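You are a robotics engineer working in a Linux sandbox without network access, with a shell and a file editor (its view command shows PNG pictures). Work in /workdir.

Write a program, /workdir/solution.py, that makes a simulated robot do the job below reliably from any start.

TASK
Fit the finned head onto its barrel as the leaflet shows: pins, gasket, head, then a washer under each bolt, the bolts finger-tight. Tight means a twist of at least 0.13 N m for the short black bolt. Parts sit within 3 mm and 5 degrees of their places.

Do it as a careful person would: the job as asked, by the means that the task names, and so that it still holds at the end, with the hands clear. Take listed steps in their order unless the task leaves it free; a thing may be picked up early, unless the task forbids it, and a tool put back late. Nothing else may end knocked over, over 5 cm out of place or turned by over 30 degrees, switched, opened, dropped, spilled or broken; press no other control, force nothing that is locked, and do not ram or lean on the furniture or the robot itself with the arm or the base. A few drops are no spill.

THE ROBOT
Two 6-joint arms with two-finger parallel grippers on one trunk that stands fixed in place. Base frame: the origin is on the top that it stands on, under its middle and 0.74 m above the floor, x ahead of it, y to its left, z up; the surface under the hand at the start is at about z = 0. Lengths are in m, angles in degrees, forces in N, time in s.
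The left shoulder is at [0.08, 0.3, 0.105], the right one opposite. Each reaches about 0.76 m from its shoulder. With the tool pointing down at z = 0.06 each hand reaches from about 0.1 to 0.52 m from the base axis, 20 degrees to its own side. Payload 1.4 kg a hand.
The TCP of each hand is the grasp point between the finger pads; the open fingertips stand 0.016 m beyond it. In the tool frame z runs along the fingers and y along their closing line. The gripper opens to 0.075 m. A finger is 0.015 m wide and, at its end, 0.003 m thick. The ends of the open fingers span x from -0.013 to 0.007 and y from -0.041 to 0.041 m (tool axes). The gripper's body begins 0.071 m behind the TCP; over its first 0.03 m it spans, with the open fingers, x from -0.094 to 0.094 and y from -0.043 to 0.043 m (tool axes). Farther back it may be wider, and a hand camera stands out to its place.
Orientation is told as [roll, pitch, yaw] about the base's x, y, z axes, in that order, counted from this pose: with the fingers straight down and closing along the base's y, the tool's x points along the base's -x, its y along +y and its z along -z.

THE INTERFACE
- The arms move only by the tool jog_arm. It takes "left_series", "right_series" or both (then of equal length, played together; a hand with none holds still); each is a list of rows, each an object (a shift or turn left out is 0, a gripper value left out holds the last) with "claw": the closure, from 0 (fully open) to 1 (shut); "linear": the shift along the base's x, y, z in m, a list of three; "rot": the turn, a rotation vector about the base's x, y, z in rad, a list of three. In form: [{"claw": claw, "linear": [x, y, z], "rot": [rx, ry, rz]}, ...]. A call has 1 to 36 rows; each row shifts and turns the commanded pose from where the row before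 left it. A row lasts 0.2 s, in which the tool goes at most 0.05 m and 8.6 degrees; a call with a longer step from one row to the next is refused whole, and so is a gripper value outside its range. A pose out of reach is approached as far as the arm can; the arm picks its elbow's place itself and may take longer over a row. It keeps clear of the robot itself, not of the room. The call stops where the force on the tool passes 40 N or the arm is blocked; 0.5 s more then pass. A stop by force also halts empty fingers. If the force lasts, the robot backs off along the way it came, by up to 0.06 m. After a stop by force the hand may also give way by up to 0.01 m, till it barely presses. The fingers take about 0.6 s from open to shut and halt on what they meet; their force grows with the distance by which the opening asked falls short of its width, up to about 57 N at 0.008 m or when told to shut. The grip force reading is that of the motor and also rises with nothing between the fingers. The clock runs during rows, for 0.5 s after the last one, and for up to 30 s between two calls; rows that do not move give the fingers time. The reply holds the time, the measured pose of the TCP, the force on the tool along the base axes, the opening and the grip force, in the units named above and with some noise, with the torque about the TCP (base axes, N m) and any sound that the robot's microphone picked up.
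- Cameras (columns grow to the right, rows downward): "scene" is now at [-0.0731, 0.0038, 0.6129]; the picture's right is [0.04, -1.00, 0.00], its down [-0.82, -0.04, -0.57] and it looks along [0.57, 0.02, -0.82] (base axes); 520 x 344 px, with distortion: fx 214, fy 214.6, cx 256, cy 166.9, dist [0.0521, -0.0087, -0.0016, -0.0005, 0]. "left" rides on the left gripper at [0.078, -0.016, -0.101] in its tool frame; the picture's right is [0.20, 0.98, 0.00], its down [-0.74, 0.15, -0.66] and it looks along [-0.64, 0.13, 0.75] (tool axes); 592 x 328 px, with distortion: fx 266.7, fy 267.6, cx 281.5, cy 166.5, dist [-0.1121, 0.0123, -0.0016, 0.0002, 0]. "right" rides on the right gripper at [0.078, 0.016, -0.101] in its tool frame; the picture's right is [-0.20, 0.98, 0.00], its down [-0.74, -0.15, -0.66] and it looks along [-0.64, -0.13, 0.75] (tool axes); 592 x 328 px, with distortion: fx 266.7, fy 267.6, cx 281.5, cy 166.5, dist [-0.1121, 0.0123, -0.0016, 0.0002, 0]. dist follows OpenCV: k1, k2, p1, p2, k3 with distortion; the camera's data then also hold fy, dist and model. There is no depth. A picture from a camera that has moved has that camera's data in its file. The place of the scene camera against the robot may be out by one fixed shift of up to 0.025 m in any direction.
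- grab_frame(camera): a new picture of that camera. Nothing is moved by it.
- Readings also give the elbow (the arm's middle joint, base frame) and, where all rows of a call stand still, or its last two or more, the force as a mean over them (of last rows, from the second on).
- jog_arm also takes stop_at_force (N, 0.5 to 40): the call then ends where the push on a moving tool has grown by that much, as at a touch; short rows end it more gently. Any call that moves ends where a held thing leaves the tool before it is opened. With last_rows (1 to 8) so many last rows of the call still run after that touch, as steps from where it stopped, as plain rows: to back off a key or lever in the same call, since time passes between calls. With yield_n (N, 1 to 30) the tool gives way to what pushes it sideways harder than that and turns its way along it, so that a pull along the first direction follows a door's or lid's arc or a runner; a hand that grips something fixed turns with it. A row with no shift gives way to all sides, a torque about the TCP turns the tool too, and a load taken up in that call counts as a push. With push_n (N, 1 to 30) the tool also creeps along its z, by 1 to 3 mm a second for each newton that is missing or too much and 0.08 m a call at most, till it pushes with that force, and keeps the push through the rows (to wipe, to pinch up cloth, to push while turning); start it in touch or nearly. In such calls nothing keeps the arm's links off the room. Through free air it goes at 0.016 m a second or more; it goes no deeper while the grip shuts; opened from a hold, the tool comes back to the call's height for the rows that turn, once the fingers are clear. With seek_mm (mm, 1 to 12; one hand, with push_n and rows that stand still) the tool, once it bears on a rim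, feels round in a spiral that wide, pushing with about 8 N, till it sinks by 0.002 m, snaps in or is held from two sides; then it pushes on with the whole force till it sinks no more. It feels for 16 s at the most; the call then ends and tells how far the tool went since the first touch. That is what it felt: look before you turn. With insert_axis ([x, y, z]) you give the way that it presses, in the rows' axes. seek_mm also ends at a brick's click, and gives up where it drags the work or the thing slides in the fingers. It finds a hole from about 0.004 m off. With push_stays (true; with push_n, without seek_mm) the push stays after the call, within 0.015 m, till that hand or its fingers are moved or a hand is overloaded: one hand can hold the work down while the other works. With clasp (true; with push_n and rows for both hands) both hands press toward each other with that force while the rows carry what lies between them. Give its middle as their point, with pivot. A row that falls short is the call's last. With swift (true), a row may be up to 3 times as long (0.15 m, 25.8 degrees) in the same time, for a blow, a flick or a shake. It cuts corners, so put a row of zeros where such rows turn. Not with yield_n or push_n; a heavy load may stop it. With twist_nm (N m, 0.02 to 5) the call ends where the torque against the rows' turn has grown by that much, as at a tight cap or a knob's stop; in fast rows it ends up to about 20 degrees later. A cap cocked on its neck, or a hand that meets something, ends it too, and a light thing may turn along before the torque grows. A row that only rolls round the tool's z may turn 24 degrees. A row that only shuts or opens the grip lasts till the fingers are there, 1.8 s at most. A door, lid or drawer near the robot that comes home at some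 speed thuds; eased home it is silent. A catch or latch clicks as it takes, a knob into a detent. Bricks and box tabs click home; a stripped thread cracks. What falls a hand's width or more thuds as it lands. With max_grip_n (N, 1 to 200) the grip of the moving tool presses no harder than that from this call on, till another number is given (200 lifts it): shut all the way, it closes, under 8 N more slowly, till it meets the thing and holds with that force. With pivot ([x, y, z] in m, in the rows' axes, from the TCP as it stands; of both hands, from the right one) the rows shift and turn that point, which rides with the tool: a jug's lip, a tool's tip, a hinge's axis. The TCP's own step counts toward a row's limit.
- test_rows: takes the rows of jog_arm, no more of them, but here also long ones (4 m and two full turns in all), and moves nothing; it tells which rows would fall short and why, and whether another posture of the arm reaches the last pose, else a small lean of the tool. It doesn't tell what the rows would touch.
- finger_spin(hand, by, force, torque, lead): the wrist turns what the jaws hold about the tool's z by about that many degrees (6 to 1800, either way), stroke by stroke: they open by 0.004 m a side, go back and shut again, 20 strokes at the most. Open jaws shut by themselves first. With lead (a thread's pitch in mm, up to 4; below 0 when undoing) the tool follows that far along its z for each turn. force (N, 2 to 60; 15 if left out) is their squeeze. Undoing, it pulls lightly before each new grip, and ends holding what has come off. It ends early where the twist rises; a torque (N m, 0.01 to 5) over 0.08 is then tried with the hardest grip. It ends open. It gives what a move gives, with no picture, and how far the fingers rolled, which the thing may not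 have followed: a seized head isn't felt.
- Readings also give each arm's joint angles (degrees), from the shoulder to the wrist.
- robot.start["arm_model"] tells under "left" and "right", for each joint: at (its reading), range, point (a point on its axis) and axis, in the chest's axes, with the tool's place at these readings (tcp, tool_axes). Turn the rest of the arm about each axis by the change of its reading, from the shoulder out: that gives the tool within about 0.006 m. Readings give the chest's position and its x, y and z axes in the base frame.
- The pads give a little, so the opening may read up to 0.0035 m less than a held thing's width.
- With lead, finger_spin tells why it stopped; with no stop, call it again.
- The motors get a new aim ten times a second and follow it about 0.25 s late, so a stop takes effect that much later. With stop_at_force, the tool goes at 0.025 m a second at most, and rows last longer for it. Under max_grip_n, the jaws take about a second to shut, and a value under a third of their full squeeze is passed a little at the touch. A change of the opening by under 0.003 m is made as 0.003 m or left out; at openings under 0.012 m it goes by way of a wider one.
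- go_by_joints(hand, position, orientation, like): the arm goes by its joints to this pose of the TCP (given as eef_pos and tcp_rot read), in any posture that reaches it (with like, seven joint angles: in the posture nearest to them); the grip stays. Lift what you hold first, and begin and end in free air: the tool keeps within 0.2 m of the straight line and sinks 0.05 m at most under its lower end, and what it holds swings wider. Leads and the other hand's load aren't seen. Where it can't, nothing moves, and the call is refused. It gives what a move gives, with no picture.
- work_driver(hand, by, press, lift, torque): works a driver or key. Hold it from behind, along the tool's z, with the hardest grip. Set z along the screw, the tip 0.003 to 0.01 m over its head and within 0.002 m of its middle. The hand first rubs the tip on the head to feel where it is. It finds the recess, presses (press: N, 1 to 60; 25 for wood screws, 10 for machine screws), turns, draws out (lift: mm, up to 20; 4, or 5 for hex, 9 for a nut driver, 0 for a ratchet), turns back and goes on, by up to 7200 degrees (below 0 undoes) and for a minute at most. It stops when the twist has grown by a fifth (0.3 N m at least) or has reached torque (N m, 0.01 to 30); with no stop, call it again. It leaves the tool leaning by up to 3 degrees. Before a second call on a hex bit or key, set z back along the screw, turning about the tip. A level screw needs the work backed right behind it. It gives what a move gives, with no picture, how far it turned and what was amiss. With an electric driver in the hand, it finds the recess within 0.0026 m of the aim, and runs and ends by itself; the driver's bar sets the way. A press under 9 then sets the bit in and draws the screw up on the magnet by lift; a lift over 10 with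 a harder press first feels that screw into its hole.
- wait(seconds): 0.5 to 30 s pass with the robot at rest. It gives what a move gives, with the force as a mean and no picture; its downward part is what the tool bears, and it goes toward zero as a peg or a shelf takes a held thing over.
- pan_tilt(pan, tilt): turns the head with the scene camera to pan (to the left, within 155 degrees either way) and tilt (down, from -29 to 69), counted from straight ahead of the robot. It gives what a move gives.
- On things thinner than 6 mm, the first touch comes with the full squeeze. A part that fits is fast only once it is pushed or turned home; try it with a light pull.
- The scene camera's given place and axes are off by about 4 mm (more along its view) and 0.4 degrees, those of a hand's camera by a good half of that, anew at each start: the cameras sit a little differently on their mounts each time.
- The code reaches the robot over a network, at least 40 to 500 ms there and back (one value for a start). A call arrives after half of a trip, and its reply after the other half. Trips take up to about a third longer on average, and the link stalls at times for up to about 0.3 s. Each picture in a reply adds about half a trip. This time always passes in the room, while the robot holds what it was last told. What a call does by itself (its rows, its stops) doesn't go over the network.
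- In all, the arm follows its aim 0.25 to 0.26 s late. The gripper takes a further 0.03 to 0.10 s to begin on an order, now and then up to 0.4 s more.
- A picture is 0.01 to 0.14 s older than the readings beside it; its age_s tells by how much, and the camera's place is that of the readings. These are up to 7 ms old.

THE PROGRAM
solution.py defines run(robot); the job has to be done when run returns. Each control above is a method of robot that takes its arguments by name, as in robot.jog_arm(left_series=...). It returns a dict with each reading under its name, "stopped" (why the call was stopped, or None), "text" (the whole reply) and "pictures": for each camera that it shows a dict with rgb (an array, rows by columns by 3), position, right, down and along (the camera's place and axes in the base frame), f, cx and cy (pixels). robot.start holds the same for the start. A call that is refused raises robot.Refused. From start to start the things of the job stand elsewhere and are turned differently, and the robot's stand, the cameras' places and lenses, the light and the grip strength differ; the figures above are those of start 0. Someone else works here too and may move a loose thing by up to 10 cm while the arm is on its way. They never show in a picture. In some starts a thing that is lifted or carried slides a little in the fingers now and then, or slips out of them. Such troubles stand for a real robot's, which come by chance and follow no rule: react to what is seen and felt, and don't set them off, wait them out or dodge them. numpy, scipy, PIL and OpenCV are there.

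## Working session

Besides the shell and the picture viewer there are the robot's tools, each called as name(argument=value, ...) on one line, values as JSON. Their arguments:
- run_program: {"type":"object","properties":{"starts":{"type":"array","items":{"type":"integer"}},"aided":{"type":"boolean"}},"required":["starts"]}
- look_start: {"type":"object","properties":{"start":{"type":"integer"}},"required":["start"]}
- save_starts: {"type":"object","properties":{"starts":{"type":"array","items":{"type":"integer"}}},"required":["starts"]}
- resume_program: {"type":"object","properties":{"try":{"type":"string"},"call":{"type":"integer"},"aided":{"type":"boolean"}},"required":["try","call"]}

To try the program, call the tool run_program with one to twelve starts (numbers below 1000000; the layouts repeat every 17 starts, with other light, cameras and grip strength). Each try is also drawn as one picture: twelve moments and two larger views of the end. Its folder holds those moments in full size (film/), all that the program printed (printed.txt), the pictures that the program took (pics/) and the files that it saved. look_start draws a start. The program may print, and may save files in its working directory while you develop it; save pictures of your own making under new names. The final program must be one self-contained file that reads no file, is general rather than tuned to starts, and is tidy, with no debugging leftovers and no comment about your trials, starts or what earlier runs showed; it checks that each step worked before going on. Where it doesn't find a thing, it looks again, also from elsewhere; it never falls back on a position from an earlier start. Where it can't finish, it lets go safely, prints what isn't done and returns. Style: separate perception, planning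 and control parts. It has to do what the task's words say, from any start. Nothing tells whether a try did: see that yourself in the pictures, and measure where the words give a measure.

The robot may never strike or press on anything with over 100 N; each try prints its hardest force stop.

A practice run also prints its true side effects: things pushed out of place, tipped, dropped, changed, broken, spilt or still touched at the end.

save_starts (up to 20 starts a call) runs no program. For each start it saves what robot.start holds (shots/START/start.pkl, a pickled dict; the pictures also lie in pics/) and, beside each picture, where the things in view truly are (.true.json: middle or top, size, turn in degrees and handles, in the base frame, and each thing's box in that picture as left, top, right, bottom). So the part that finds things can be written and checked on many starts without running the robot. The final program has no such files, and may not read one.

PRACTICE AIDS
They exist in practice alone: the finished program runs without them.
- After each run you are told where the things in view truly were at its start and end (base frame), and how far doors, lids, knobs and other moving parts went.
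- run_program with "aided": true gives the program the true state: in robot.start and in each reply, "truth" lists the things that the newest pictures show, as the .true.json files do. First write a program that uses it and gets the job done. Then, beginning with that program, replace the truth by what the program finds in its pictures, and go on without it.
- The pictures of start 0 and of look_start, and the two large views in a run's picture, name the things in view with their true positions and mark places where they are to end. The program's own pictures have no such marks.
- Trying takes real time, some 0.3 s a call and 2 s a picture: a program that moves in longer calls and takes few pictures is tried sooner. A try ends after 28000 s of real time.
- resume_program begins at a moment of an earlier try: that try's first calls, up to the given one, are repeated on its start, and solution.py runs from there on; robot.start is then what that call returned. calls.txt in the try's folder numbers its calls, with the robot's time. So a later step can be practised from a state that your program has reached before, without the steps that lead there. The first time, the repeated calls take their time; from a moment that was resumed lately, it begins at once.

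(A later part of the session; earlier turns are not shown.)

run_program(starts=[137,138,139,140,141,142,143,144,145,146,147,148], aided=true)

```text
start 137: the program ran to its end; ended at 935 s after 429 calls; force stops 0; side effects: none; picture: runs/052_start137/film.png
truly, at the start (base frame, m): finned cylinder barrel middle [0.326, -0.023, 0.045], turned 143.0 degrees; locating pin middle [0.404, 0.158, 0.02], turned -146.0 degrees; locating pin middle [0.451, 0.25, 0.02], turned 133.0 degrees; copper head gasket middle [0.36, 0.249, 0.023], turned -92.0 degrees; finned cylinder head middle [0.354, -0.233, 0.036], turned -90.0 degrees; thick washer middle [0.318, -0.344, 0.018], turned -90.0 degrees; thick washer middle [0.318, -0.394, 0.018], turned -90.0 degrees; thick washer middle [0.378, -0.344, 0.018], turned -90.0 degrees; thick washer middle [0.378, -0.394, 0.018], turned -90.0 degrees; short black bolt middle [0.449, -0.213, 0.037], turned -90.0 degrees; short black bolt middle [0.43, -0.455, 0.008], turned 112.0 degrees; short black bolt middle [0.448, -0.313, 0.037], turned -90.0 degrees; short black bolt middle [0.448, -0.363, 0.037], turned -90.0 degrees; bolt board middle [0.373, -0.288, 0.019], turned -90.0 degrees; gasket board middle [0.358, 0.215, 0.011], turned -92.0 degrees; leaflet middle [0.607, -0.017, 0.133], turned -92.0 degrees
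truly, at the end (base frame, m): finned cylinder barrel middle [0.326, -0.023, 0.045], turned 143.0 degrees; copper head gasket middle [0.332, -0.014, 0.091], turned 142.0 degrees; finned cylinder head middle [0.326, -0.023, 0.12], turned 143.0 degrees; thick washer middle [0.316, 0.027, 0.126], turned 84.0 degrees; thick washer middle [0.335, -0.073, 0.126], turned 43.0 degrees; thick washer middle [0.376, -0.02, 0.126], turned 52.0 degrees; thick washer middle [0.275, -0.027, 0.126], turned -22.0 degrees; short black bolt middle [0.449, -0.213, 0.037], turned -90.0 degrees; short black bolt middle [0.226, -0.41, 0.008], turned 133.0 degrees; short black bolt middle [0.448, -0.313, 0.037], turned -90.0 degrees; short black bolt middle [0.448, -0.363, 0.037], turned -91.0 degrees; bolt board middle [0.373, -0.288, 0.019], turned -90.0 degrees; gasket board middle [0.358, 0.214, 0.011], turned -92.0 degrees; white wiping cloth middle [0.304, -0.723, 0.018], its own corners [[0.345, -0.807, 0.001], [0.268, -0.77, 0.001], [0.257, -0.723, 0.001], [0.34, -0.593, 0.001]], 30% lying open

start 138: the program ran to its end; ended at 1191 s after 527 calls; force stops 0; side effects: none; picture: runs/052_start138/film.png
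truly, at the start (base frame, m): finned cylinder barrel middle [0.347, 0.069, 0.045], turned -68.0 degrees; locating pin middle [0.412, 0.352, 0.02], turned -3.0 degrees; locating pin middle [0.342, 0.435, 0.012], turned -156.0 degrees; copper head gasket middle [0.319, 0.339, 0.023], turned -90.0 degrees; finned cylinder head middle [0.258, -0.133, 0.036], turned 36.0 degrees; thick washer middle [0.263, -0.247, 0.018], turned -90.0 degrees; thick washer middle [0.263, -0.297, 0.018], turned -90.0 degrees; thick washer middle [0.323, -0.247, 0.018], turned -90.0 degrees; thick washer middle [0.323, -0.297, 0.018], turned -90.0 degrees; short black bolt middle [0.363, -0.205, 0.016], turned 120.0 degrees; short black bolt middle [0.355, -0.115, 0.016], turned -179.0 degrees; short black bolt middle [0.392, -0.354, 0.008], turned -113.0 degrees; short black bolt middle [0.37, -0.269, 0.016], turned 36.0 degrees; gasket board middle [0.318, 0.304, 0.011], turned -90.0 degrees; bolt board middle [0.318, -0.191, 0.019], turned -90.0 degrees; leaflet middle [0.58, -0.022, 0.133], turned -90.0 degrees
truly, at the end (base frame, m): finned cylinder barrel middle [0.347, 0.069, 0.045], turned -68.0 degrees; copper head gasket middle [0.337, 0.065, 0.091], turned -68.0 degrees; finned cylinder head middle [0.347, 0.07, 0.12], turned -68.0 degrees; thick washer middle [0.391, 0.047, 0.126], turned -6.0 degrees; thick washer middle [0.301, 0.091, 0.126], turned 11.0 degrees; thick washer middle [0.365, 0.119, 0.126], turned -83.0 degrees; thick washer middle [0.329, 0.022, 0.126], turned -124.0 degrees; short black bolt middle [0.247, -0.415, 0.008], turned -23.0 degrees; short black bolt middle [0.355, -0.115, 0.016], turned -179.0 degrees; short black bolt middle [0.326,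 -0.418, 0.008], turned -43.0 degrees; short black bolt middle [0.371, -0.268, 0.016], turned 34.0 degrees; gasket board middle [0.318, 0.304, 0.011], turned -90.0 degrees; white wiping cloth middle [0.254, -0.623, 0.018], its own corners [[0.295, -0.707, 0.001], [0.218, -0.67, 0.001], [0.207, -0.623, 0.001], [0.29, -0.493, 0.001]], 30% lying open; bolt board middle [0.318, -0.191, 0.019], turned -90.0 degrees; orange wiping cloth middle [0.015, -0.596, 0.015], its own corners [[-0.029, -0.717, 0.01], [0.009, -0.639, 0.001], [0.08, -0.493, 0.001], [0.11, -0.615, 0.001]], 32% lying open

start 139: the program ran to its end; ended at 1970 s after 765 calls; force stops 0; side effects: none; picture: runs/052_start139/film.png
truly, at the start (base frame, m): finned cylinder barrel middle [0.218, 0.115, 0.045], turned 164.0 degrees; locating pin middle [0.334, 0.435, 0.02], turned -13.0 degrees; locating pin middle [0.349, 0.483, 0.012], turned 41.0 degrees; copper head gasket middle [0.255, 0.375, 0.023], turned -83.0 degrees; finned cylinder head middle [0.216, -0.082, 0.036], turned -2.0 degrees; thick washer middle [0.213, -0.197, 0.018], turned -90.0 degrees; thick washer middle [0.213, -0.247, 0.018], turned -90.0 degrees; thick washer middle [0.273, -0.197, 0.018], turned -90.0 degrees; thick washer middle [0.273, -0.247, 0.018], turned -90.0 degrees; short black bolt middle [0.363, -0.039, 0.016], turned 115.0 degrees; short black bolt middle [0.306, -0.189, 0.02], turned 65.0 degrees; short black bolt middle [0.303, -0.096, 0.016], turned 50.0 degrees; short black bolt middle [0.343, -0.261, 0.016], turned 153.0 degrees; gasket board middle [0.258, 0.34, 0.011], turned -83.0 degrees; bolt board middle [0.268, -0.141, 0.019], turned -90.0 degrees; leaflet middle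 [0.511, 0.01, 0.133], turned -88.0 degrees
truly, at the end (base frame, m): finned cylinder barrel middle [0.218, 0.115, 0.045], turned 164.0 degrees; copper head gasket middle [0.221, 0.126, 0.091], turned 164.0 degrees; finned cylinder head middle [0.218, 0.115, 0.12], turned 165.0 degrees; thick washer middle [0.245, 0.071, 0.126], turned -91.0 degrees; thick washer middle [0.191, 0.158, 0.126], turned 28.0 degrees; thick washer middle [0.264, 0.138, 0.126], turned -86.0 degrees; thick washer middle [0.173, 0.093, 0.126], turned -14.0 degrees; short black bolt middle [0.19, 0.158, 0.118], turned -92.0 degrees; short black bolt middle [0.172, 0.092, 0.118], turned -97.0 degrees; short black bolt middle [0.245, 0.072, 0.118], turned -26.0 degrees; short black bolt middle [0.264, 0.137, 0.118], turned -14.0 degrees; gasket board middle [0.258, 0.34, 0.011], turned -83.0 degrees; white wiping cloth middle [0.207, -0.57, 0.015], its own corners [[0.244, -0.657, 0.001], [0.167, -0.619, 0.001], [0.161, -0.581, 0.002], [0.258, -0.435, 0.003]], 33% lying open; bolt board middle [0.268, -0.141, 0.019], turned -90.0 degrees

start 140: the program ran to its end; ended at 967 s after 388 calls; force stops 0; side effects: none; picture: runs/052_start140/film.png
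truly, at the start (base frame, m): finned cylinder barrel middle [0.34, 0.033, 0.045], turned -178.0 degrees; locating pin middle [0.385, 0.194, 0.013], turned -76.0 degrees; locating pin middle [0.391, 0.311, 0.02], turned -80.0 degrees; copper head gasket middle [0.296, 0.286, 0.023], turned -76.0 degrees; finned cylinder head middle [0.264, -0.157, 0.036], turned 32.0 degrees; thick washer middle [0.26, -0.277, 0.018], turned -91.0 degrees; thick washer middle [0.259, -0.327, 0.018], turned -91.0 degrees; thick washer middle [0.32, -0.278, 0.018], turned -91.0 degrees; thick washer middle [0.319, -0.328, 0.018], turned -91.0 degrees; short black bolt middle [0.392, -0.148, 0.037], turned -91.0 degrees; short black bolt middle [0.365, -0.323, 0.016], turned 105.0 degrees; short black bolt middle [0.286, -0.388, 0.008], turned -32.0 degrees; short black bolt middle [0.363, -0.241, 0.016], turned 80.0 degrees; bolt board middle [0.316, -0.222, 0.019], turned -91.0 degrees; gasket board middle [0.304, 0.252, 0.011], turned -76.0 degrees; leaflet middle [0.569, -0.024, 0.133], turned -94.0 degrees
truly, at the end (base frame, m): finned cylinder barrel middle [0.34, 0.033, 0.045], turned -178.0 degrees; locating pin middle [0.165, 0.008, 0.005], turned 33.0 degrees; locating pin middle [0.32, 0.113, 0.005], turned 65.0 degrees; copper head gasket middle [0.296, 0.287, 0.023], turned -76.0 degrees; finned cylinder head middle [0.264, -0.157, 0.036], turned 32.0 degrees; thick washer middle [0.145, 0.02, 0.002], turned -45.0 degrees; thick washer middle [0.259, -0.327, 0.018], turned -91.0 degrees; thick washer middle [0.32, -0.278, 0.018], turned -91.0 degrees; thick washer middle [0.319, -0.328, 0.018], turned -91.0 degrees; short black bolt middle [0.392, -0.148, 0.037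], turned -91.0 degrees; short black bolt middle [0.364, -0.323, 0.016], turned 154.0 degrees; short black bolt middle [0.311, -0.415, 0.008], turned 142.0 degrees; short black bolt middle [0.395, -0.415, 0.008], turned -2.0 degrees; gasket board middle [0.304, 0.252, 0.011], turned -76.0 degrees; bolt board middle [0.316, -0.222, 0.019], turned -91.0 degrees; white wiping cloth middle [0.254, -0.673, 0.018], its own corners [[0.295, -0.757, 0.001], [0.218, -0.72, 0.001], [0.207, -0.673, 0.001], [0.29, -0.543, 0.001]], 30% lying open

start 141: the program ran to its end; ended at 1353 s after 599 calls; force stops 0; side effects: none; picture: runs/052_start141/film.png
truly, at the start (base frame, m): finned cylinder barrel middle [0.316, 0.07, 0.045], turned -106.0 degrees; locating pin middle [0.292, 0.267, 0.02], turned -162.0 degrees; locating pin middle [0.434, 0.343, 0.02], turned 176.0 degrees; copper head gasket middle [0.331, 0.375, 0.023], turned -82.0 degrees; finned cylinder head middle [0.313, -0.145, 0.036], turned -94.0 degrees; thick washer middle [0.313, -0.247, 0.018], turned -90.0 degrees; thick washer middle [0.313, -0.297, 0.018], turned -90.0 degrees; thick washer middle [0.373, -0.247, 0.018], turned -90.0 degrees; thick washer middle [0.373, -0.297, 0.018], turned -90.0 degrees; short black bolt middle [0.413, -0.096, 0.016], turned 60.0 degrees; short black bolt middle [0.443, -0.166, 0.037], turned -90.0 degrees; short black bolt middle [0.443, -0.216, 0.037], turned -90.0 degrees; short black bolt middle [0.428, -0.326, 0.013], turned -49.0 degrees; gasket board middle [0.335, 0.34, 0.011], turned -82.0 degrees; bolt board middle [0.368, -0.191, 0.019], turned -90.0 degrees; leaflet middle [0.629, 0.031, 0.133], turned -90.0 degrees
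truly, at the end (base frame, m): finned cylinder barrel middle [0.316, 0.07, 0.045], turned -106.0 degrees; copper head gasket middle [0.306, 0.073, 0.091], turned -106.0 degrees; finned cylinder head middle [0.317, 0.07, 0.12], turned -106.0 degrees; thick washer middle [0.294, 0.115, 0.126], turned -46.0 degrees; thick washer middle [0.274, 0.042, 0.126], turned -75.0 degrees; thick washer middle [0.359, 0.096, 0.126], turned -53.0 degrees; thick washer middle [0.339, 0.024, 0.126], turned -37.0 degrees; short black bolt middle [0.294, 0.115, 0.118], turned -107.0 degrees; short black bolt middle [0.273, 0.042, 0.118], turned 10.0 degrees; short black bolt middle [0.359, 0.097, 0.118], turned 180.0 degrees; short black bolt middle [0.339, 0.024, 0.118], turned 123.0 degrees; gasket board middle [0.335, 0.341, 0.011], turned -82.0 degrees; white wiping cloth middle [0.302, -0.623, 0.016], its own corners [[0.345, -0.707, 0.001], [0.268, -0.67, 0.001], [0.258, -0.625, 0.001], [0.353, -0.489, 0.003]], 32% lying open; bolt board middle [0.368, -0.191, 0.019], turned -90.0 degrees; orange wiping cloth middle [0.065, -0.596, 0.015], its own corners [[0.021, -0.717, 0.01], [0.059, -0.639, 0.001], [0.13, -0.493, 0.001], [0.16, -0.615, 0.001]], 32% lying open

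start 142: the program ran to its end; ended at 1378 s after 582 calls; force stops 0; side effects: none; picture: runs/052_start142/film.png
truly, at the start (base frame, m): finned cylinder barrel middle [0.358, 0.019, 0.045], turned -90.0 degrees; locating pin middle [0.31, 0.172, 0.02], turned 119.0 degrees; locating pin middle [0.378, 0.196, 0.02], turned 69.0 degrees; copper head gasket middle [0.367, 0.279, 0.023], turned -81.0 degrees; finned cylinder head middle [0.277, -0.178, 0.036], turned 123.0 degrees; thick washer middle [0.313, -0.297, 0.018], turned -90.0 degrees; thick washer middle [0.313, -0.347, 0.018], turned -90.0 degrees; thick washer middle [0.373, -0.297, 0.018], turned -90.0 degrees; thick washer middle [0.373, -0.347, 0.018], turned -90.0 degrees; short black bolt middle [0.443, -0.166, 0.037], turned -90.0 degrees; short black bolt middle [0.443, -0.216, 0.037], turned -90.0 degrees; short black bolt middle [0.431, -0.366, 0.016], turned -52.0 degrees; short black bolt middle [0.419, -0.3, 0.016], turned 3.0 degrees; gasket board middle [0.371, 0.244, 0.011], turned -81.0 degrees; bolt board middle [0.368, -0.241, 0.019], turned -90.0 degrees; leaflet middle [0.625, -0.025, 0.133], turned -91.0 degrees
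truly, at the end (base frame, m): finned cylinder barrel middle [0.358, 0.019, 0.045], turned -90.0 degrees; copper head gasket middle [0.347, 0.02, 0.091], turned -90.0 degrees; finned cylinder head middle [0.359, 0.02, 0.12], turned -90.0 degrees; thick washer middle [0.393, -0.018, 0.126], turned -52.0 degrees; thick washer middle [0.392, 0.058, 0.126], turned -26.0 degrees; thick washer middle [0.325, 0.058, 0.126], turned -42.0 degrees; thick washer middle [0.325, -0.018, 0.126], turned -66.0 degrees; short black bolt middle [0.343, -0.093, 0.008], turned 79.0 degrees; short black bolt middle [0.372, -0.056, 0.022], turned -90.0 degrees; short black bolt middle [0.332, -0.417, 0.008], turned 91.0 degrees; short black bolt middle [0.419, -0.3, 0.016], turned 3.0 degrees; gasket board middle [0.371, 0.244, 0.011], turned -81.0 degrees; bolt board middle [0.368, -0.241, 0.019], turned -90.0 degrees; white wiping cloth middle [0.304, -0.673, 0.018], its own corners [[0.345, -0.757, 0.001], [0.268, -0.72, 0.001], [0.257, -0.673, 0.001], [0.34, -0.543, 0.001]], 30% lying open; orange wiping cloth middle [0.065, -0.646, 0.015], its own corners [[0.021, -0.767, 0.01], [0.059, -0.689, 0.001], [0.13, -0.543, 0.001], [0.16, -0.665, 0.001]], 32% lying open

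start 143: the program ran to its end; ended at 1479 s after 645 calls; force stops 0; side effects: none; picture: runs/052_start143/film.png
truly, at the start (base frame, m): finned cylinder barrel middle [0.277, 0.073, 0.045], turned 18.0 degrees; locating pin middle [0.185, 0.234, 0.02], turned 34.0 degrees; locating pin middle [0.328, 0.415, 0.012], turned -12.0 degrees; copper head gasket middle [0.269, 0.339, 0.023], turned -90.0 degrees; finned cylinder head middle [0.187, -0.126, 0.036], turned 117.0 degrees; thick washer middle [0.213, -0.247, 0.018], turned -90.0 degrees; thick washer middle [0.213, -0.297, 0.018], turned -90.0 degrees; thick washer middle [0.273, -0.247, 0.018], turned -90.0 degrees; thick washer middle [0.273, -0.297, 0.018], turned -90.0 degrees; short black bolt middle [0.308, -0.094, 0.016], turned 76.0 degrees; short black bolt middle [0.404, -0.102, 0.008], turned 161.0 degrees; short black bolt middle [0.343, -0.216, 0.037], turned -90.0 degrees; short black bolt middle [0.264, -0.346, 0.008], turned -44.0 degrees; gasket board middle [0.268, 0.304, 0.011], turned -90.0 degrees; bolt board middle [0.268, -0.191, 0.019], turned -90.0 degrees; leaflet middle [0.521, 0.027, 0.133], turned -87.0 degrees
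truly, at the end (base frame, m): finned cylinder barrel middle [0.277, 0.073, 0.045], turned 18.0 degrees; copper head gasket middle [0.281, 0.063, 0.091], turned 18.0 degrees; finned cylinder head middle [0.277, 0.073, 0.12], turned 19.0 degrees; thick washer middle [0.251, 0.028, 0.126], turned -16.0 degrees; thick washer middle [0.23, 0.093, 0.126], turned 25.0 degrees; thick washer middle [0.302, 0.118, 0.126], turned 9.0 degrees; thick washer middle [0.323, 0.053, 0.126], turned -81.0 degrees; short black bolt middle [0.324, 0.053, 0.118], turned 109.0 degrees; short black bolt middle [0.23, 0.094, 0.118], turned 168.0 degrees; short black bolt middle [0.302, 0.117, 0.118], turned -34.0 degrees; short black bolt middle [0.251, 0.029, 0.118], turned 120.0 degrees; gasket board middle [0.268, 0.304, 0.011], turned -90.0 degrees; bolt board middle [0.268, -0.191, 0.019], turned -90.0 degrees; white wiping cloth middle [0.203, -0.619, 0.016], its own corners [[0.244, -0.707, 0.001], [0.167, -0.67, 0.001], [0.158, -0.624, 0.001], [0.245, -0.491, 0.002]], 30% lying open

start 144: the program ran to its end; ended at 1604 s after 637 calls; force stops 0; side effects: none; picture: runs/052_start144/film.png
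truly, at the start (base frame, m): finned cylinder barrel middle [0.243, 0.057, 0.045], turned 97.0 degrees; locating pin middle [0.35, 0.293, 0.02], turned 136.0 degrees; copper head gasket middle [0.272, 0.341, 0.023], turned -95.0 degrees; finned cylinder head middle [0.223, -0.151, 0.036], turned -162.0 degrees; thick washer middle [0.213, -0.247, 0.018], turned -90.0 degrees; thick washer middle [0.213, -0.297, 0.018], turned -90.0 degrees; thick washer middle [0.273, -0.247, 0.018], turned -90.0 degrees; thick washer middle [0.273, -0.297, 0.018], turned -90.0 degrees; short black bolt middle [0.343, -0.116, 0.037], turned -90.0 degrees; short black bolt middle [0.343, -0.166, 0.037], turned -90.0 degrees; short black bolt middle [0.249, -0.343, 0.013], turned -104.0 degrees; short black bolt middle [0.341, -0.31, 0.016], turned -179.0 degrees; gasket board middle [0.268, 0.306, 0.011], turned -95.0 degrees; bolt board middle [0.268, -0.191, 0.019], turned -90.0 degrees; leaflet middle [0.533, 0.106, 0.133], turned -91.0 degrees; white wiping cloth middle [0.204, -0.623, 0.018], its own corners [[0.245, -0.707, 0.001], [0.168, -0.67, 0.001], [0.157, -0.623, 0.001], [0.24, -0.493, 0.001]], 30% lying open
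truly, at the end (base frame, m): finned cylinder barrel middle [0.243, 0.057, 0.045], turned 97.0 degrees; copper head gasket middle [0.255, 0.058, 0.091], turned 97.0 degrees; finned cylinder head middle [0.244, 0.057, 0.12], turned 97.0 degrees; thick washer middle [0.282, 0.023, 0.126], turned -23.0 degrees; thick washer middle [0.272, 0.098, 0.126], turned -47.0 degrees; thick washer middle [0.204, 0.09, 0.126], turned -36.0 degrees; thick washer middle [0.214, 0.015, 0.126], turned -33.0 degrees; short black bolt middle [0.214, 0.015, 0.118], turned -123.0 degrees; short black bolt middle [0.272, 0.099, 0.118], turned 125.0 degrees; short black bolt middle [0.205, 0.09, 0.118], turned 107.0 degrees; short black bolt middle [0.282, 0.023, 0.118], turned -153.0 degrees; gasket board middle [0.268, 0.306, 0.011], turned -95.0 degrees; white wiping cloth middle [0.203, -0.623, 0.017], its own corners [[0.245, -0.707, 0.001], [0.168, -0.67, 0.001], [0.157, -0.623, 0.001], [0.25, -0.489, 0.003]], 31% lying open; bolt board middle [0.268, -0.191, 0.019], turned -90.0 degrees; leaflet middle [0.533, 0.106, 0.133], turned -91.0 degrees

start 145: the program ran to its end; ended at 1906 s after 764 calls; force stops 0; side effects: none; picture: runs/052_start145/film.png
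truly, at the start (base frame, m): finned cylinder barrel middle [0.289, 0.075, 0.045], turned 112.0 degrees; locating pin middle [0.347, 0.345, 0.02], turned 155.0 degrees; copper head gasket middle [0.26, 0.382, 0.023], turned -89.0 degrees; finned cylinder head middle [0.248, -0.136, 0.036], turned -90.0 degrees; thick washer middle [0.213, -0.247, 0.018], turned -90.0 degrees; thick washer middle [0.213, -0.297, 0.018], turned -90.0 degrees; thick washer middle [0.273, -0.247, 0.018], turned -90.0 degrees; thick washer middle [0.273, -0.297, 0.018], turned -90.0 degrees; short black bolt middle [0.343, -0.116, 0.037], turned -90.0 degrees; short black bolt middle [0.34, -0.34, 0.008], turned -117.0 degrees; short black bolt middle [0.343, -0.216, 0.037], turned -90.0 degrees; short black bolt middle [0.322, -0.297, 0.016], turned -141.0 degrees; gasket board middle [0.259, 0.347, 0.011], turned -89.0 degrees; bolt board middle [0.268, -0.191, 0.019], turned -90.0 degrees; leaflet middle [0.511, 0.012, 0.133], turned -87.0 degrees; white wiping cloth middle [0.204, -0.623, 0.018], its own corners [[0.245, -0.707, 0.001], [0.168, -0.67, 0.001], [0.157, -0.623, 0.001], [0.24, -0.493, 0.001]], 30% lying open
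truly, at the end (base frame, m): finned cylinder barrel middle [0.289, 0.075, 0.045], turned 112.0 degrees; copper head gasket middle [0.299, 0.079, 0.091], turned 112.0 degrees; finned cylinder head middle [0.289, 0.075, 0.12], turned 112.0 degrees; thick washer middle [0.306, 0.123, 0.126], turned 44.0 degrees; thick washer middle [0.334, 0.053, 0.126], turned 10.0 degrees; thick washer middle [0.243, 0.097, 0.126], turned -49.0 degrees; thick washer middle [0.272, 0.028, 0.126], turned -30.0 degrees; short black bolt middle [0.069, 0.032, 0.008], turned -52.0 degrees; short black bolt middle [0.34, -0.34, 0.008], turned -117.0 degrees; short black bolt middle [0.152, -0.106, 0.008], turned -7.0 degrees; short black bolt middle [0.379, -0.066, 0.008], turned 156.0 degrees; gasket board middle [0.259, 0.347, 0.011], turned -89.0 degrees; white wiping cloth middle [0.204, -0.623, 0.018], its own corners [[0.245, -0.707, 0.001], [0.168, -0.67, 0.001], [0.157, -0.623, 0.001], [0.24, -0.493, 0.001]], 30% lying open; bolt board middle [0.269, -0.191, 0.019], turned -90.0 degrees

start 146: the program ran to its end; ended at 2016 s after 826 calls; force stops 0; side effects: none; picture: runs/052_start146/film.png
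truly, at the start (base frame, m): finned cylinder barrel middle [0.308, 0.069, 0.045], turned -90.0 degrees; locating pin middle [0.269, 0.257, 0.02], turned 30.0 degrees; copper head gasket middle [0.317, 0.382, 0.023], turned -80.0 degrees; finned cylinder head middle [0.231, -0.118, 0.036], turned -66.0 degrees; thick washer middle [0.263, -0.244, 0.018], turned -88.0 degrees; thick washer middle [0.264, -0.294, 0.018], turned -88.0 degrees; thick washer middle [0.322, -0.242, 0.018], turned -88.0 degrees; thick washer middle [0.324, -0.292, 0.018], turned -88.0 degrees; short black bolt middle [0.387, -0.32, 0.013], turned -144.0 degrees; short black bolt middle [0.39, -0.159, 0.037], turned -88.0 degrees; short black bolt middle [0.33, -0.141, 0.016], turned 160.0 degrees; short black bolt middle [0.28, -0.347, 0.008], turned -68.0 degrees; gasket board middle [0.322, 0.348, 0.011], turned -80.0 degrees; bolt board middle [0.316, -0.187, 0.019], turned -88.0 degrees; leaflet middle [0.542, -0.002, 0.133], turned -89.0 degrees; white wiping cloth middle [0.254, -0.623, 0.018], its own corners [[0.295, -0.707, 0.001], [0.218, -0.67, 0.001], [0.207, -0.623, 0.001], [0.29, -0.493, 0.001]], 30% lying open
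truly, at the end (base frame, m): finned cylinder barrel middle [0.308, 0.069, 0.045], turned -90.0 degrees; copper head gasket middle [0.297, 0.07, 0.091], turned -90.0 degrees; finned cylinder head middle [0.308, 0.07, 0.12], turned -90.0 degrees; thick washer middle [0.273, 0.106, 0.126], turned 11.0 degrees; thick washer middle [0.342, 0.03, 0.126], turned -30.0 degrees; thick washer middle [0.341, 0.107, 0.126], turned -9.0 degrees; thick washer middle [0.273, 0.031, 0.126], turned -47.0 degrees; short black bolt middle [0.274, 0.107, 0.118], turned 6.0 degrees; short black bolt middle [0.342, 0.031, 0.118], turned -41.0 degrees; short black bolt middle [0.43, -0.118, 0.008], turned 23.0 degrees; short black bolt middle [0.342, 0.107, 0.118], turned 11.0 degrees; gasket board middle [0.322, 0.348, 0.011], turned -80.0 degrees; white wiping cloth middle [0.253, -0.622, 0.017], its own corners [[0.295, -0.707, 0.001], [0.218, -0.67, 0.001], [0.207, -0.623, 0.001], [0.297, -0.489, 0.003]], 31% lying open; bolt board middle [0.316, -0.187, 0.019], turned -88.0 degrees; orange wiping cloth middle [0.015, -0.596, 0.015], its own corners [[-0.029, -0.717, 0.01], [0.009, -0.639, 0.001], [0.08, -0.493, 0.001], [0.11, -0.615, 0.001]], 32% lying open

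start 147: the program ran to its end; ended at 1613 s after 642 calls; force stops 0; side effects: none; picture: runs/052_start147/film.png
truly, at the start (base frame, m): finned cylinder barrel middle [0.293, 0.021, 0.045], turned 158.0 degrees; locating pin middle [0.274, 0.367, 0.012], turned 4.0 degrees; locating pin middle [0.381, 0.377, 0.012], turned -3.0 degrees; copper head gasket middle [0.309, 0.279, 0.023], turned -89.0 degrees; finned cylinder head middle [0.232, -0.185, 0.036], turned -114.0 degrees; thick washer middle [0.263, -0.297, 0.018], turned -90.0 degrees; thick washer middle [0.263, -0.347, 0.018], turned -90.0 degrees; thick washer middle [0.323, -0.297, 0.018], turned -90.0 degrees; thick washer middle [0.323, -0.347, 0.018], turned -90.0 degrees; short black bolt middle [0.393, -0.166, 0.037], turned -90.0 degrees; short black bolt middle [0.314, -0.401, 0.008], turned -4.0 degrees; short black bolt middle [0.337, -0.205, 0.016], turned 7.0 degrees; short black bolt middle [0.395, -0.349, 0.016], turned -169.0 degrees; bolt board middle [0.318, -0.241, 0.019], turned -90.0 degrees; gasket board middle [0.308, 0.244, 0.011], turned -89.0 degrees; leaflet middle [0.551, -0.054, 0.133], turned -93.0 degrees
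truly, at the end (base frame, m): finned cylinder barrel middle [0.293, 0.021, 0.045], turned 158.0 degrees; copper head gasket middle [0.297, 0.031, 0.091], turned 159.0 degrees; finned cylinder head middle [0.293, 0.021, 0.12], turned 158.0 degrees; thick washer middle [0.27, 0.066, 0.126], turned -22.0 degrees; thick washer middle [0.316, -0.023, 0.126], turned -133.0 degrees; thick washer middle [0.341, 0.039, 0.126], turned -41.0 degrees; thick washer middle [0.246, 0.004, 0.126], turned -110.0 degrees; short black bolt middle [0.373, -0.122, 0.016], turned 106.0 degrees; short black bolt middle [0.038, -0.047, 0.008], turned -42.0 degrees; short black bolt middle [0.33, -0.105, 0.013], turned 86.0 degrees; short black bolt middle [0.395, -0.348, 0.016], turned 154.0 degrees; bolt board middle [0.318, -0.241, 0.019], turned -90.0 degrees; gasket board middle [0.308, 0.244, 0.011], turned -90.0 degrees; white wiping cloth middle [0.254, -0.673, 0.018], its own corners [[0.295, -0.757, 0.001], [0.218, -0.72, 0.001], [0.207, -0.673, 0.001], [0.291, -0.543, 0.001]], 30% lying open

start 148: the program ran to its end; ended at 2784 s after 1002 calls; force stops 0; side effects: none; picture: runs/052_start148/film.png
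truly, at the start (base frame, m): finned cylinder barrel middle [0.358, 0.036, 0.045], turned -83.0 degrees; locating pin middle [0.272, 0.261, 0.02], turned 72.0 degrees; locating pin middle [0.449, 0.263, 0.02], turned -91.0 degrees; copper head gasket middle [0.367, 0.292, 0.023], turned -88.0 degrees; finned cylinder head middle [0.301, -0.145, 0.036], turned -100.0 degrees; thick washer middle [0.313, -0.297, 0.018], turned -90.0 degrees; thick washer middle [0.313, -0.347, 0.018], turned -90.0 degrees; thick washer middle [0.373, -0.297, 0.018], turned -90.0 degrees; thick washer middle [0.373, -0.347, 0.018], turned -90.0 degrees; short black bolt middle [0.41, -0.2, 0.016], turned -56.0 degrees; short black bolt middle [0.447, -0.458, 0.008], turned 153.0 degrees; short black bolt middle [0.323, -0.243, 0.016], turned 154.0 degrees; short black bolt middle [0.35, -0.385, 0.012], turned -97.0 degrees; gasket board middle [0.367, 0.257, 0.011], turned -88.0 degrees; bolt board middle [0.368, -0.241, 0.019], turned -90.0 degrees; leaflet middle [0.597, 0.001, 0.133], turned -91.0 degrees
truly, at the end (base frame, m): finned cylinder barrel middle [0.358, 0.036, 0.045], turned -83.0 degrees; copper head gasket middle [0.348, 0.035, 0.091], turned -83.0 degrees; finned cylinder head middle [0.358, 0.036, 0.12], turned -83.0 degrees; thick washer middle [0.388, 0.079, 0.126], turned -53.0 degrees; thick washer middle [0.33, -0.006, 0.126], turned -60.0 degrees; thick washer middle [0.32, 0.069, 0.126], turned -33.0 degrees; thick washer middle [0.396, 0.003, 0.126], turned -41.0 degrees; short black bolt middle [0.479, -0.111, 0.008], turned 40.0 degrees; short black bolt middle [0.471, -0.078, 0.008], turned 60.0 degrees; short black bolt middle [0.397, 0.003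, 0.118], turned -113.0 degrees; short black bolt middle [0.387, 0.078, 0.118], turned -144.0 degrees; bolt board middle [0.368, -0.241, 0.019], turned -90.0 degrees; gasket board middle [0.367, 0.257, 0.011], turned -88.0 degrees; leaflet middle [0.597, 0.001, 0.133], turned -91.0 degrees
```

```bash
cd /workdir/dev; ls; wc -l m/*; for s in 140 142 145 146 147 148; do echo "=== $s"; grep -E "FORCED|INJECT drop|trying again|GAVE|Error|not done|Not done" ../runs/052_start$s/out.txt | cut -c1-170 | head -24; done
```

```text
base0.py
bench_20.pkl
bench_21.pkl
bench_24.pkl
bench_25.pkl
bench_27.pkl
bench_29.pkl
bench_30.pkl
bench_32.pkl
bench_33.pkl
build.sh
e1.py
e2.py
e3.py
e4.py
e5.py
e6.py
e7.py
ed.py
f1.py
f2.py
f3.py
f4.py
fake.py
final.py
final.sh
fing.pkl
fitkin.py
fitmodel.py
fm2.py
fr1.py
fr2.py
fr3.py
g1.py
g2.py
g3.py
g4.py
g5.py
g6.py
g7.py
g8.py
g9.py
harness.py
kin.py
l10.py
l11.py
l12.py
l13.py
l14.py
l15.py
l16.py
l2.py
l3.py
l4.py
l5.py
l6.py
l7.py
l8.py
l9.py
l9b.py
l9p.py
lay.py
lean.pkl
lib.py
lint.py
m
m_041
m_045
m_046
m_047
m_050
m_051
mont.py
off.py
order.txt
p1.py
p2.py
p3.py
p4.out
p4.py
p5.py
p6.py
p7.py
prep.py
prep2.py
res.sh
scenes.pkl
show.sh
sum.sh
sv_20.pkl
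sv_21.pkl
sv_24.pkl
sv_25.pkl
sv_27.pkl
sv_29.pkl
sv_30.pkl
sv_32.pkl
sv_33.pkl
sv_35.pkl
sv_36.pkl
sv_37.pkl
sv_38.pkl
sv_39.pkl
sv_40.pkl
sv_41.pkl
sv_42.pkl
sv_43.pkl
sv_44.pkl
sv_46.pkl
sv_47.pkl
t1.py
t2.py
t3.py
t4.py
t5.py
t6.py
v1.py
v_a.py
vis0.py
x1.py
x10.py
x11.py
x12.py
x13.py
x14.py
x15.py
x16.py
x17.py
x18.py
x19.py
x2.py
x3.py
x4.py
x5.py
x6.py
x7.py
x8.py
x9.py
xlib.py
xr.py
   115 m/a_geom.py
   244 m/b_parts.py
   125 m/c_kin.py
   271 m/d_vision.py
   117 m/e_calib.py
   107 m/e_find.py
    89 m/e_held.py
   220 m/e_small.py
   234 m/f_grip.py
   179 m/f_plan.py
   257 m/g_arm.py
   347 m/h_work.py
   538 m/i_job.py
  2843 total
=== 140
[54 127s c22] FORCED bolt cost 6.0 opening 0.038 grip cost 3.2800000000000002 skew 42
[73 169s c23] FORCED done
[73 169s c27] FORCED bolt cost 5.0 opening 0.026 grip cost 2.38 skew 22
[90 203s c28] FORCED done
[90 203s c30] FORCED bolt cost 5.8 opening 0.018 grip cost 1.1400000000000001 skew -0
[107 238s c31] FORCED done
[107 238s c35] FORCED washer cost 8.3 opening 0.032 grip cost 2.5 skew 0
[124 275s c36] FORCED done
[124 275s c48] FORCED none washer
[135 308s c52] INJECT drop pin share 0.88
trying again, because the arm INJECTED: the held thing left the tool
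[169 408s c82] INJECT drop pin share 0.75
trying again, because the arm INJECTED: the held thing left the tool
[387 961s c145] GAVE UP a pin is nowhere to be found
=== 142
[54 132s c22] FORCED bolt cost 6.8 opening 0.038 grip cost 3.48 skew 42
[73 173s c23] FORCED done
[73 173s c25] FORCED bolt cost 5.0 opening 0.026 grip cost 2.38 skew 22
[76 180s c27] FORCED bolt cost 4.1 opening 0.018 grip cost 1.1400000000000001 skew -0
[92 212s c28] FORCED done
[92 212s c32] FORCED washer cost 7.5 opening 0.032 grip cost 2.5 skew 0
[111 255s c32] FORCED done
[111 255s c46] FORCED none washer
[329 662s c87] INJECT drop bolt share 0.67
trying again, because the arm INJECTED: the held thing left the tool
[366 763s c105] INJECT drop bolt share 0.84
trying again, because the arm INJECTED: the held thing left the tool
[581 1372s c197] GAVE UP a bolt is nowhere to be found
=== 145
[55 129s c21] FORCED bolt cost 8.6 opening 0.038 grip cost 3.38 skew 42
[63 146s c22] FORCED failed the hand doesn't get to the bolt
[66 152s c24] FORCED bolt cost 5.6 opening 0.026 grip cost 2.58 skew 22
[82 187s c25] FORCED done
[82 187s c26] FORCED bolt cost 4.6 opening 0.018 grip cost 1.1400000000000001 skew -0
[97 218s c27] FORCED done
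[97 218s c31] FORCED washer cost 8.2 opening 0.032 grip cost 2.5 skew 0
[113 260s c32] FORCED done
[113 260s c44] FORCED none washer
[349 720s c94] INJECT drop bolt share 0.68
trying again, because the arm INJECTED: the held thing left the tool
[381 804s c113] INJECT drop bolt share 0.93
trying again, because the arm INJECTED: the held thing left the tool
[414 894s c128] INJECT drop bolt share 0.73
trying again, because the arm INJECTED: the held thing left the tool
trying again, because a bolt isn't where it was
trying again, because a bolt isn't where it was
[763 1899s c308] GAVE UP a bolt is nowhere to be found
=== 146
[54 125s c20] FORCED bolt cost 7.6 opening 0.038 grip cost 3.38 skew 42
[70 161s c21] FORCED done
[70 161s c22] FORCED bolt cost 5.1 opening 0.026 grip cost 2.38 skew 22
[88 200s c23] FORCED done
[88 200s c24] FORCED bolt cost 4.1 opening 0.018 grip cost 1.1400000000000001 skew -0
[103 230s c25] FORCED done
[103 230s c28] FORCED washer cost 8.1 opening 0.032 grip cost 2.5 skew 0
[121 269s c29] FORCED done
[121 269s c30] FORCED none washer
[362 718s c78] INJECT drop bolt share 0.85
trying again, because the arm INJECTED: the held thing left the tool
[393 812s c101] INJECT drop bolt share 0.94
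trying again, because the arm INJECTED: the held thing left the tool
[426 903s c116] INJECT drop bolt share 0.59
trying again, because the arm INJECTED: the held thing left the tool
trying again, because the fingers didn't close on the bolt as planned
trying again, because no grip reaches the bolt
trying again, because no grip reaches the bolt
trying again, because no grip reaches the bolt
[825 2010s c294] GAVE UP a bolt is nowhere to be found
=== 147
[53 124s c27] FORCED bolt cost 6.8 opening 0.038 grip cost 3.48 skew 42
[69 178s c27] FORCED done
[69 178s c30] FORCED bolt cost 5.1 opening 0.026 grip cost 2.38 skew -22
[86 216s c31] FORCED done
[86 216s c39] FORCED bolt cost 4.6 opening 0.018 grip cost 1.1400000000000001 skew -0
[106 261s c39] FORCED done
[106 261s c44] FORCED washer cost 8.2 opening 0.032 grip cost 2.5 skew 0
[122 301s c45] FORCED done
[122 301s c47] FORCED none washer
[326 695s c87] INJECT drop bolt share 0.64
trying again, because the arm INJECTED: the held thing left the tool
trying again, because the hand doesn't get to the bolt
[382 854s c117] INJECT drop bolt share 0.75
trying again, because the arm INJECTED: the held thing left the tool
[418 960s c134] INJECT drop bolt share 0.67
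trying again, because the arm INJECTED: the held thing left the tool
[641 1606s c224] GAVE UP a bolt is nowhere to be found
=== 148
[52 133s c19] FORCED bolt cost 8.7 opening 0.038 grip cost 3.48 skew 42
[57 156s c19] FORCED failed the hand doesn't get to the bolt
[59 161s c22] FORCED bolt cost 5.3 opening 0.026 grip cost 2.48 skew 22
[76 203s c22] FORCED done
[76 203s c24] FORCED bolt cost 7.0 opening 0.018 grip cost 1.1400000000000001 skew 0
[93 248s c25] FORCED done
[93 248s c29] FORCED washer cost 8.1 opening 0.032 grip cost 2.5 skew 0
[107 284s c30] FORCED failed the arm stopped in row 12 (right hand): the held thing left the tool
[114 296s c40] FORCED none washer
trying again, because the arm stopped in row 11 (right hand): the held thing left the tool
[357 816s c87] INJECT drop bolt share 0.79
trying again, because the arm INJECTED: the held thing left the tool
[454 1071s c118] INJECT drop bolt share 0.83
trying again, because the arm INJECTED: the held thing left the tool
[503 1225s c146] INJECT drop bolt share 0.70
trying again, because the arm INJECTED: the held thing left the tool
trying again, because the fingers didn't close on the bolt as planned
trying again, because a bolt isn't where it was
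trying again, because too many calls
AssertionError: too many calls
```

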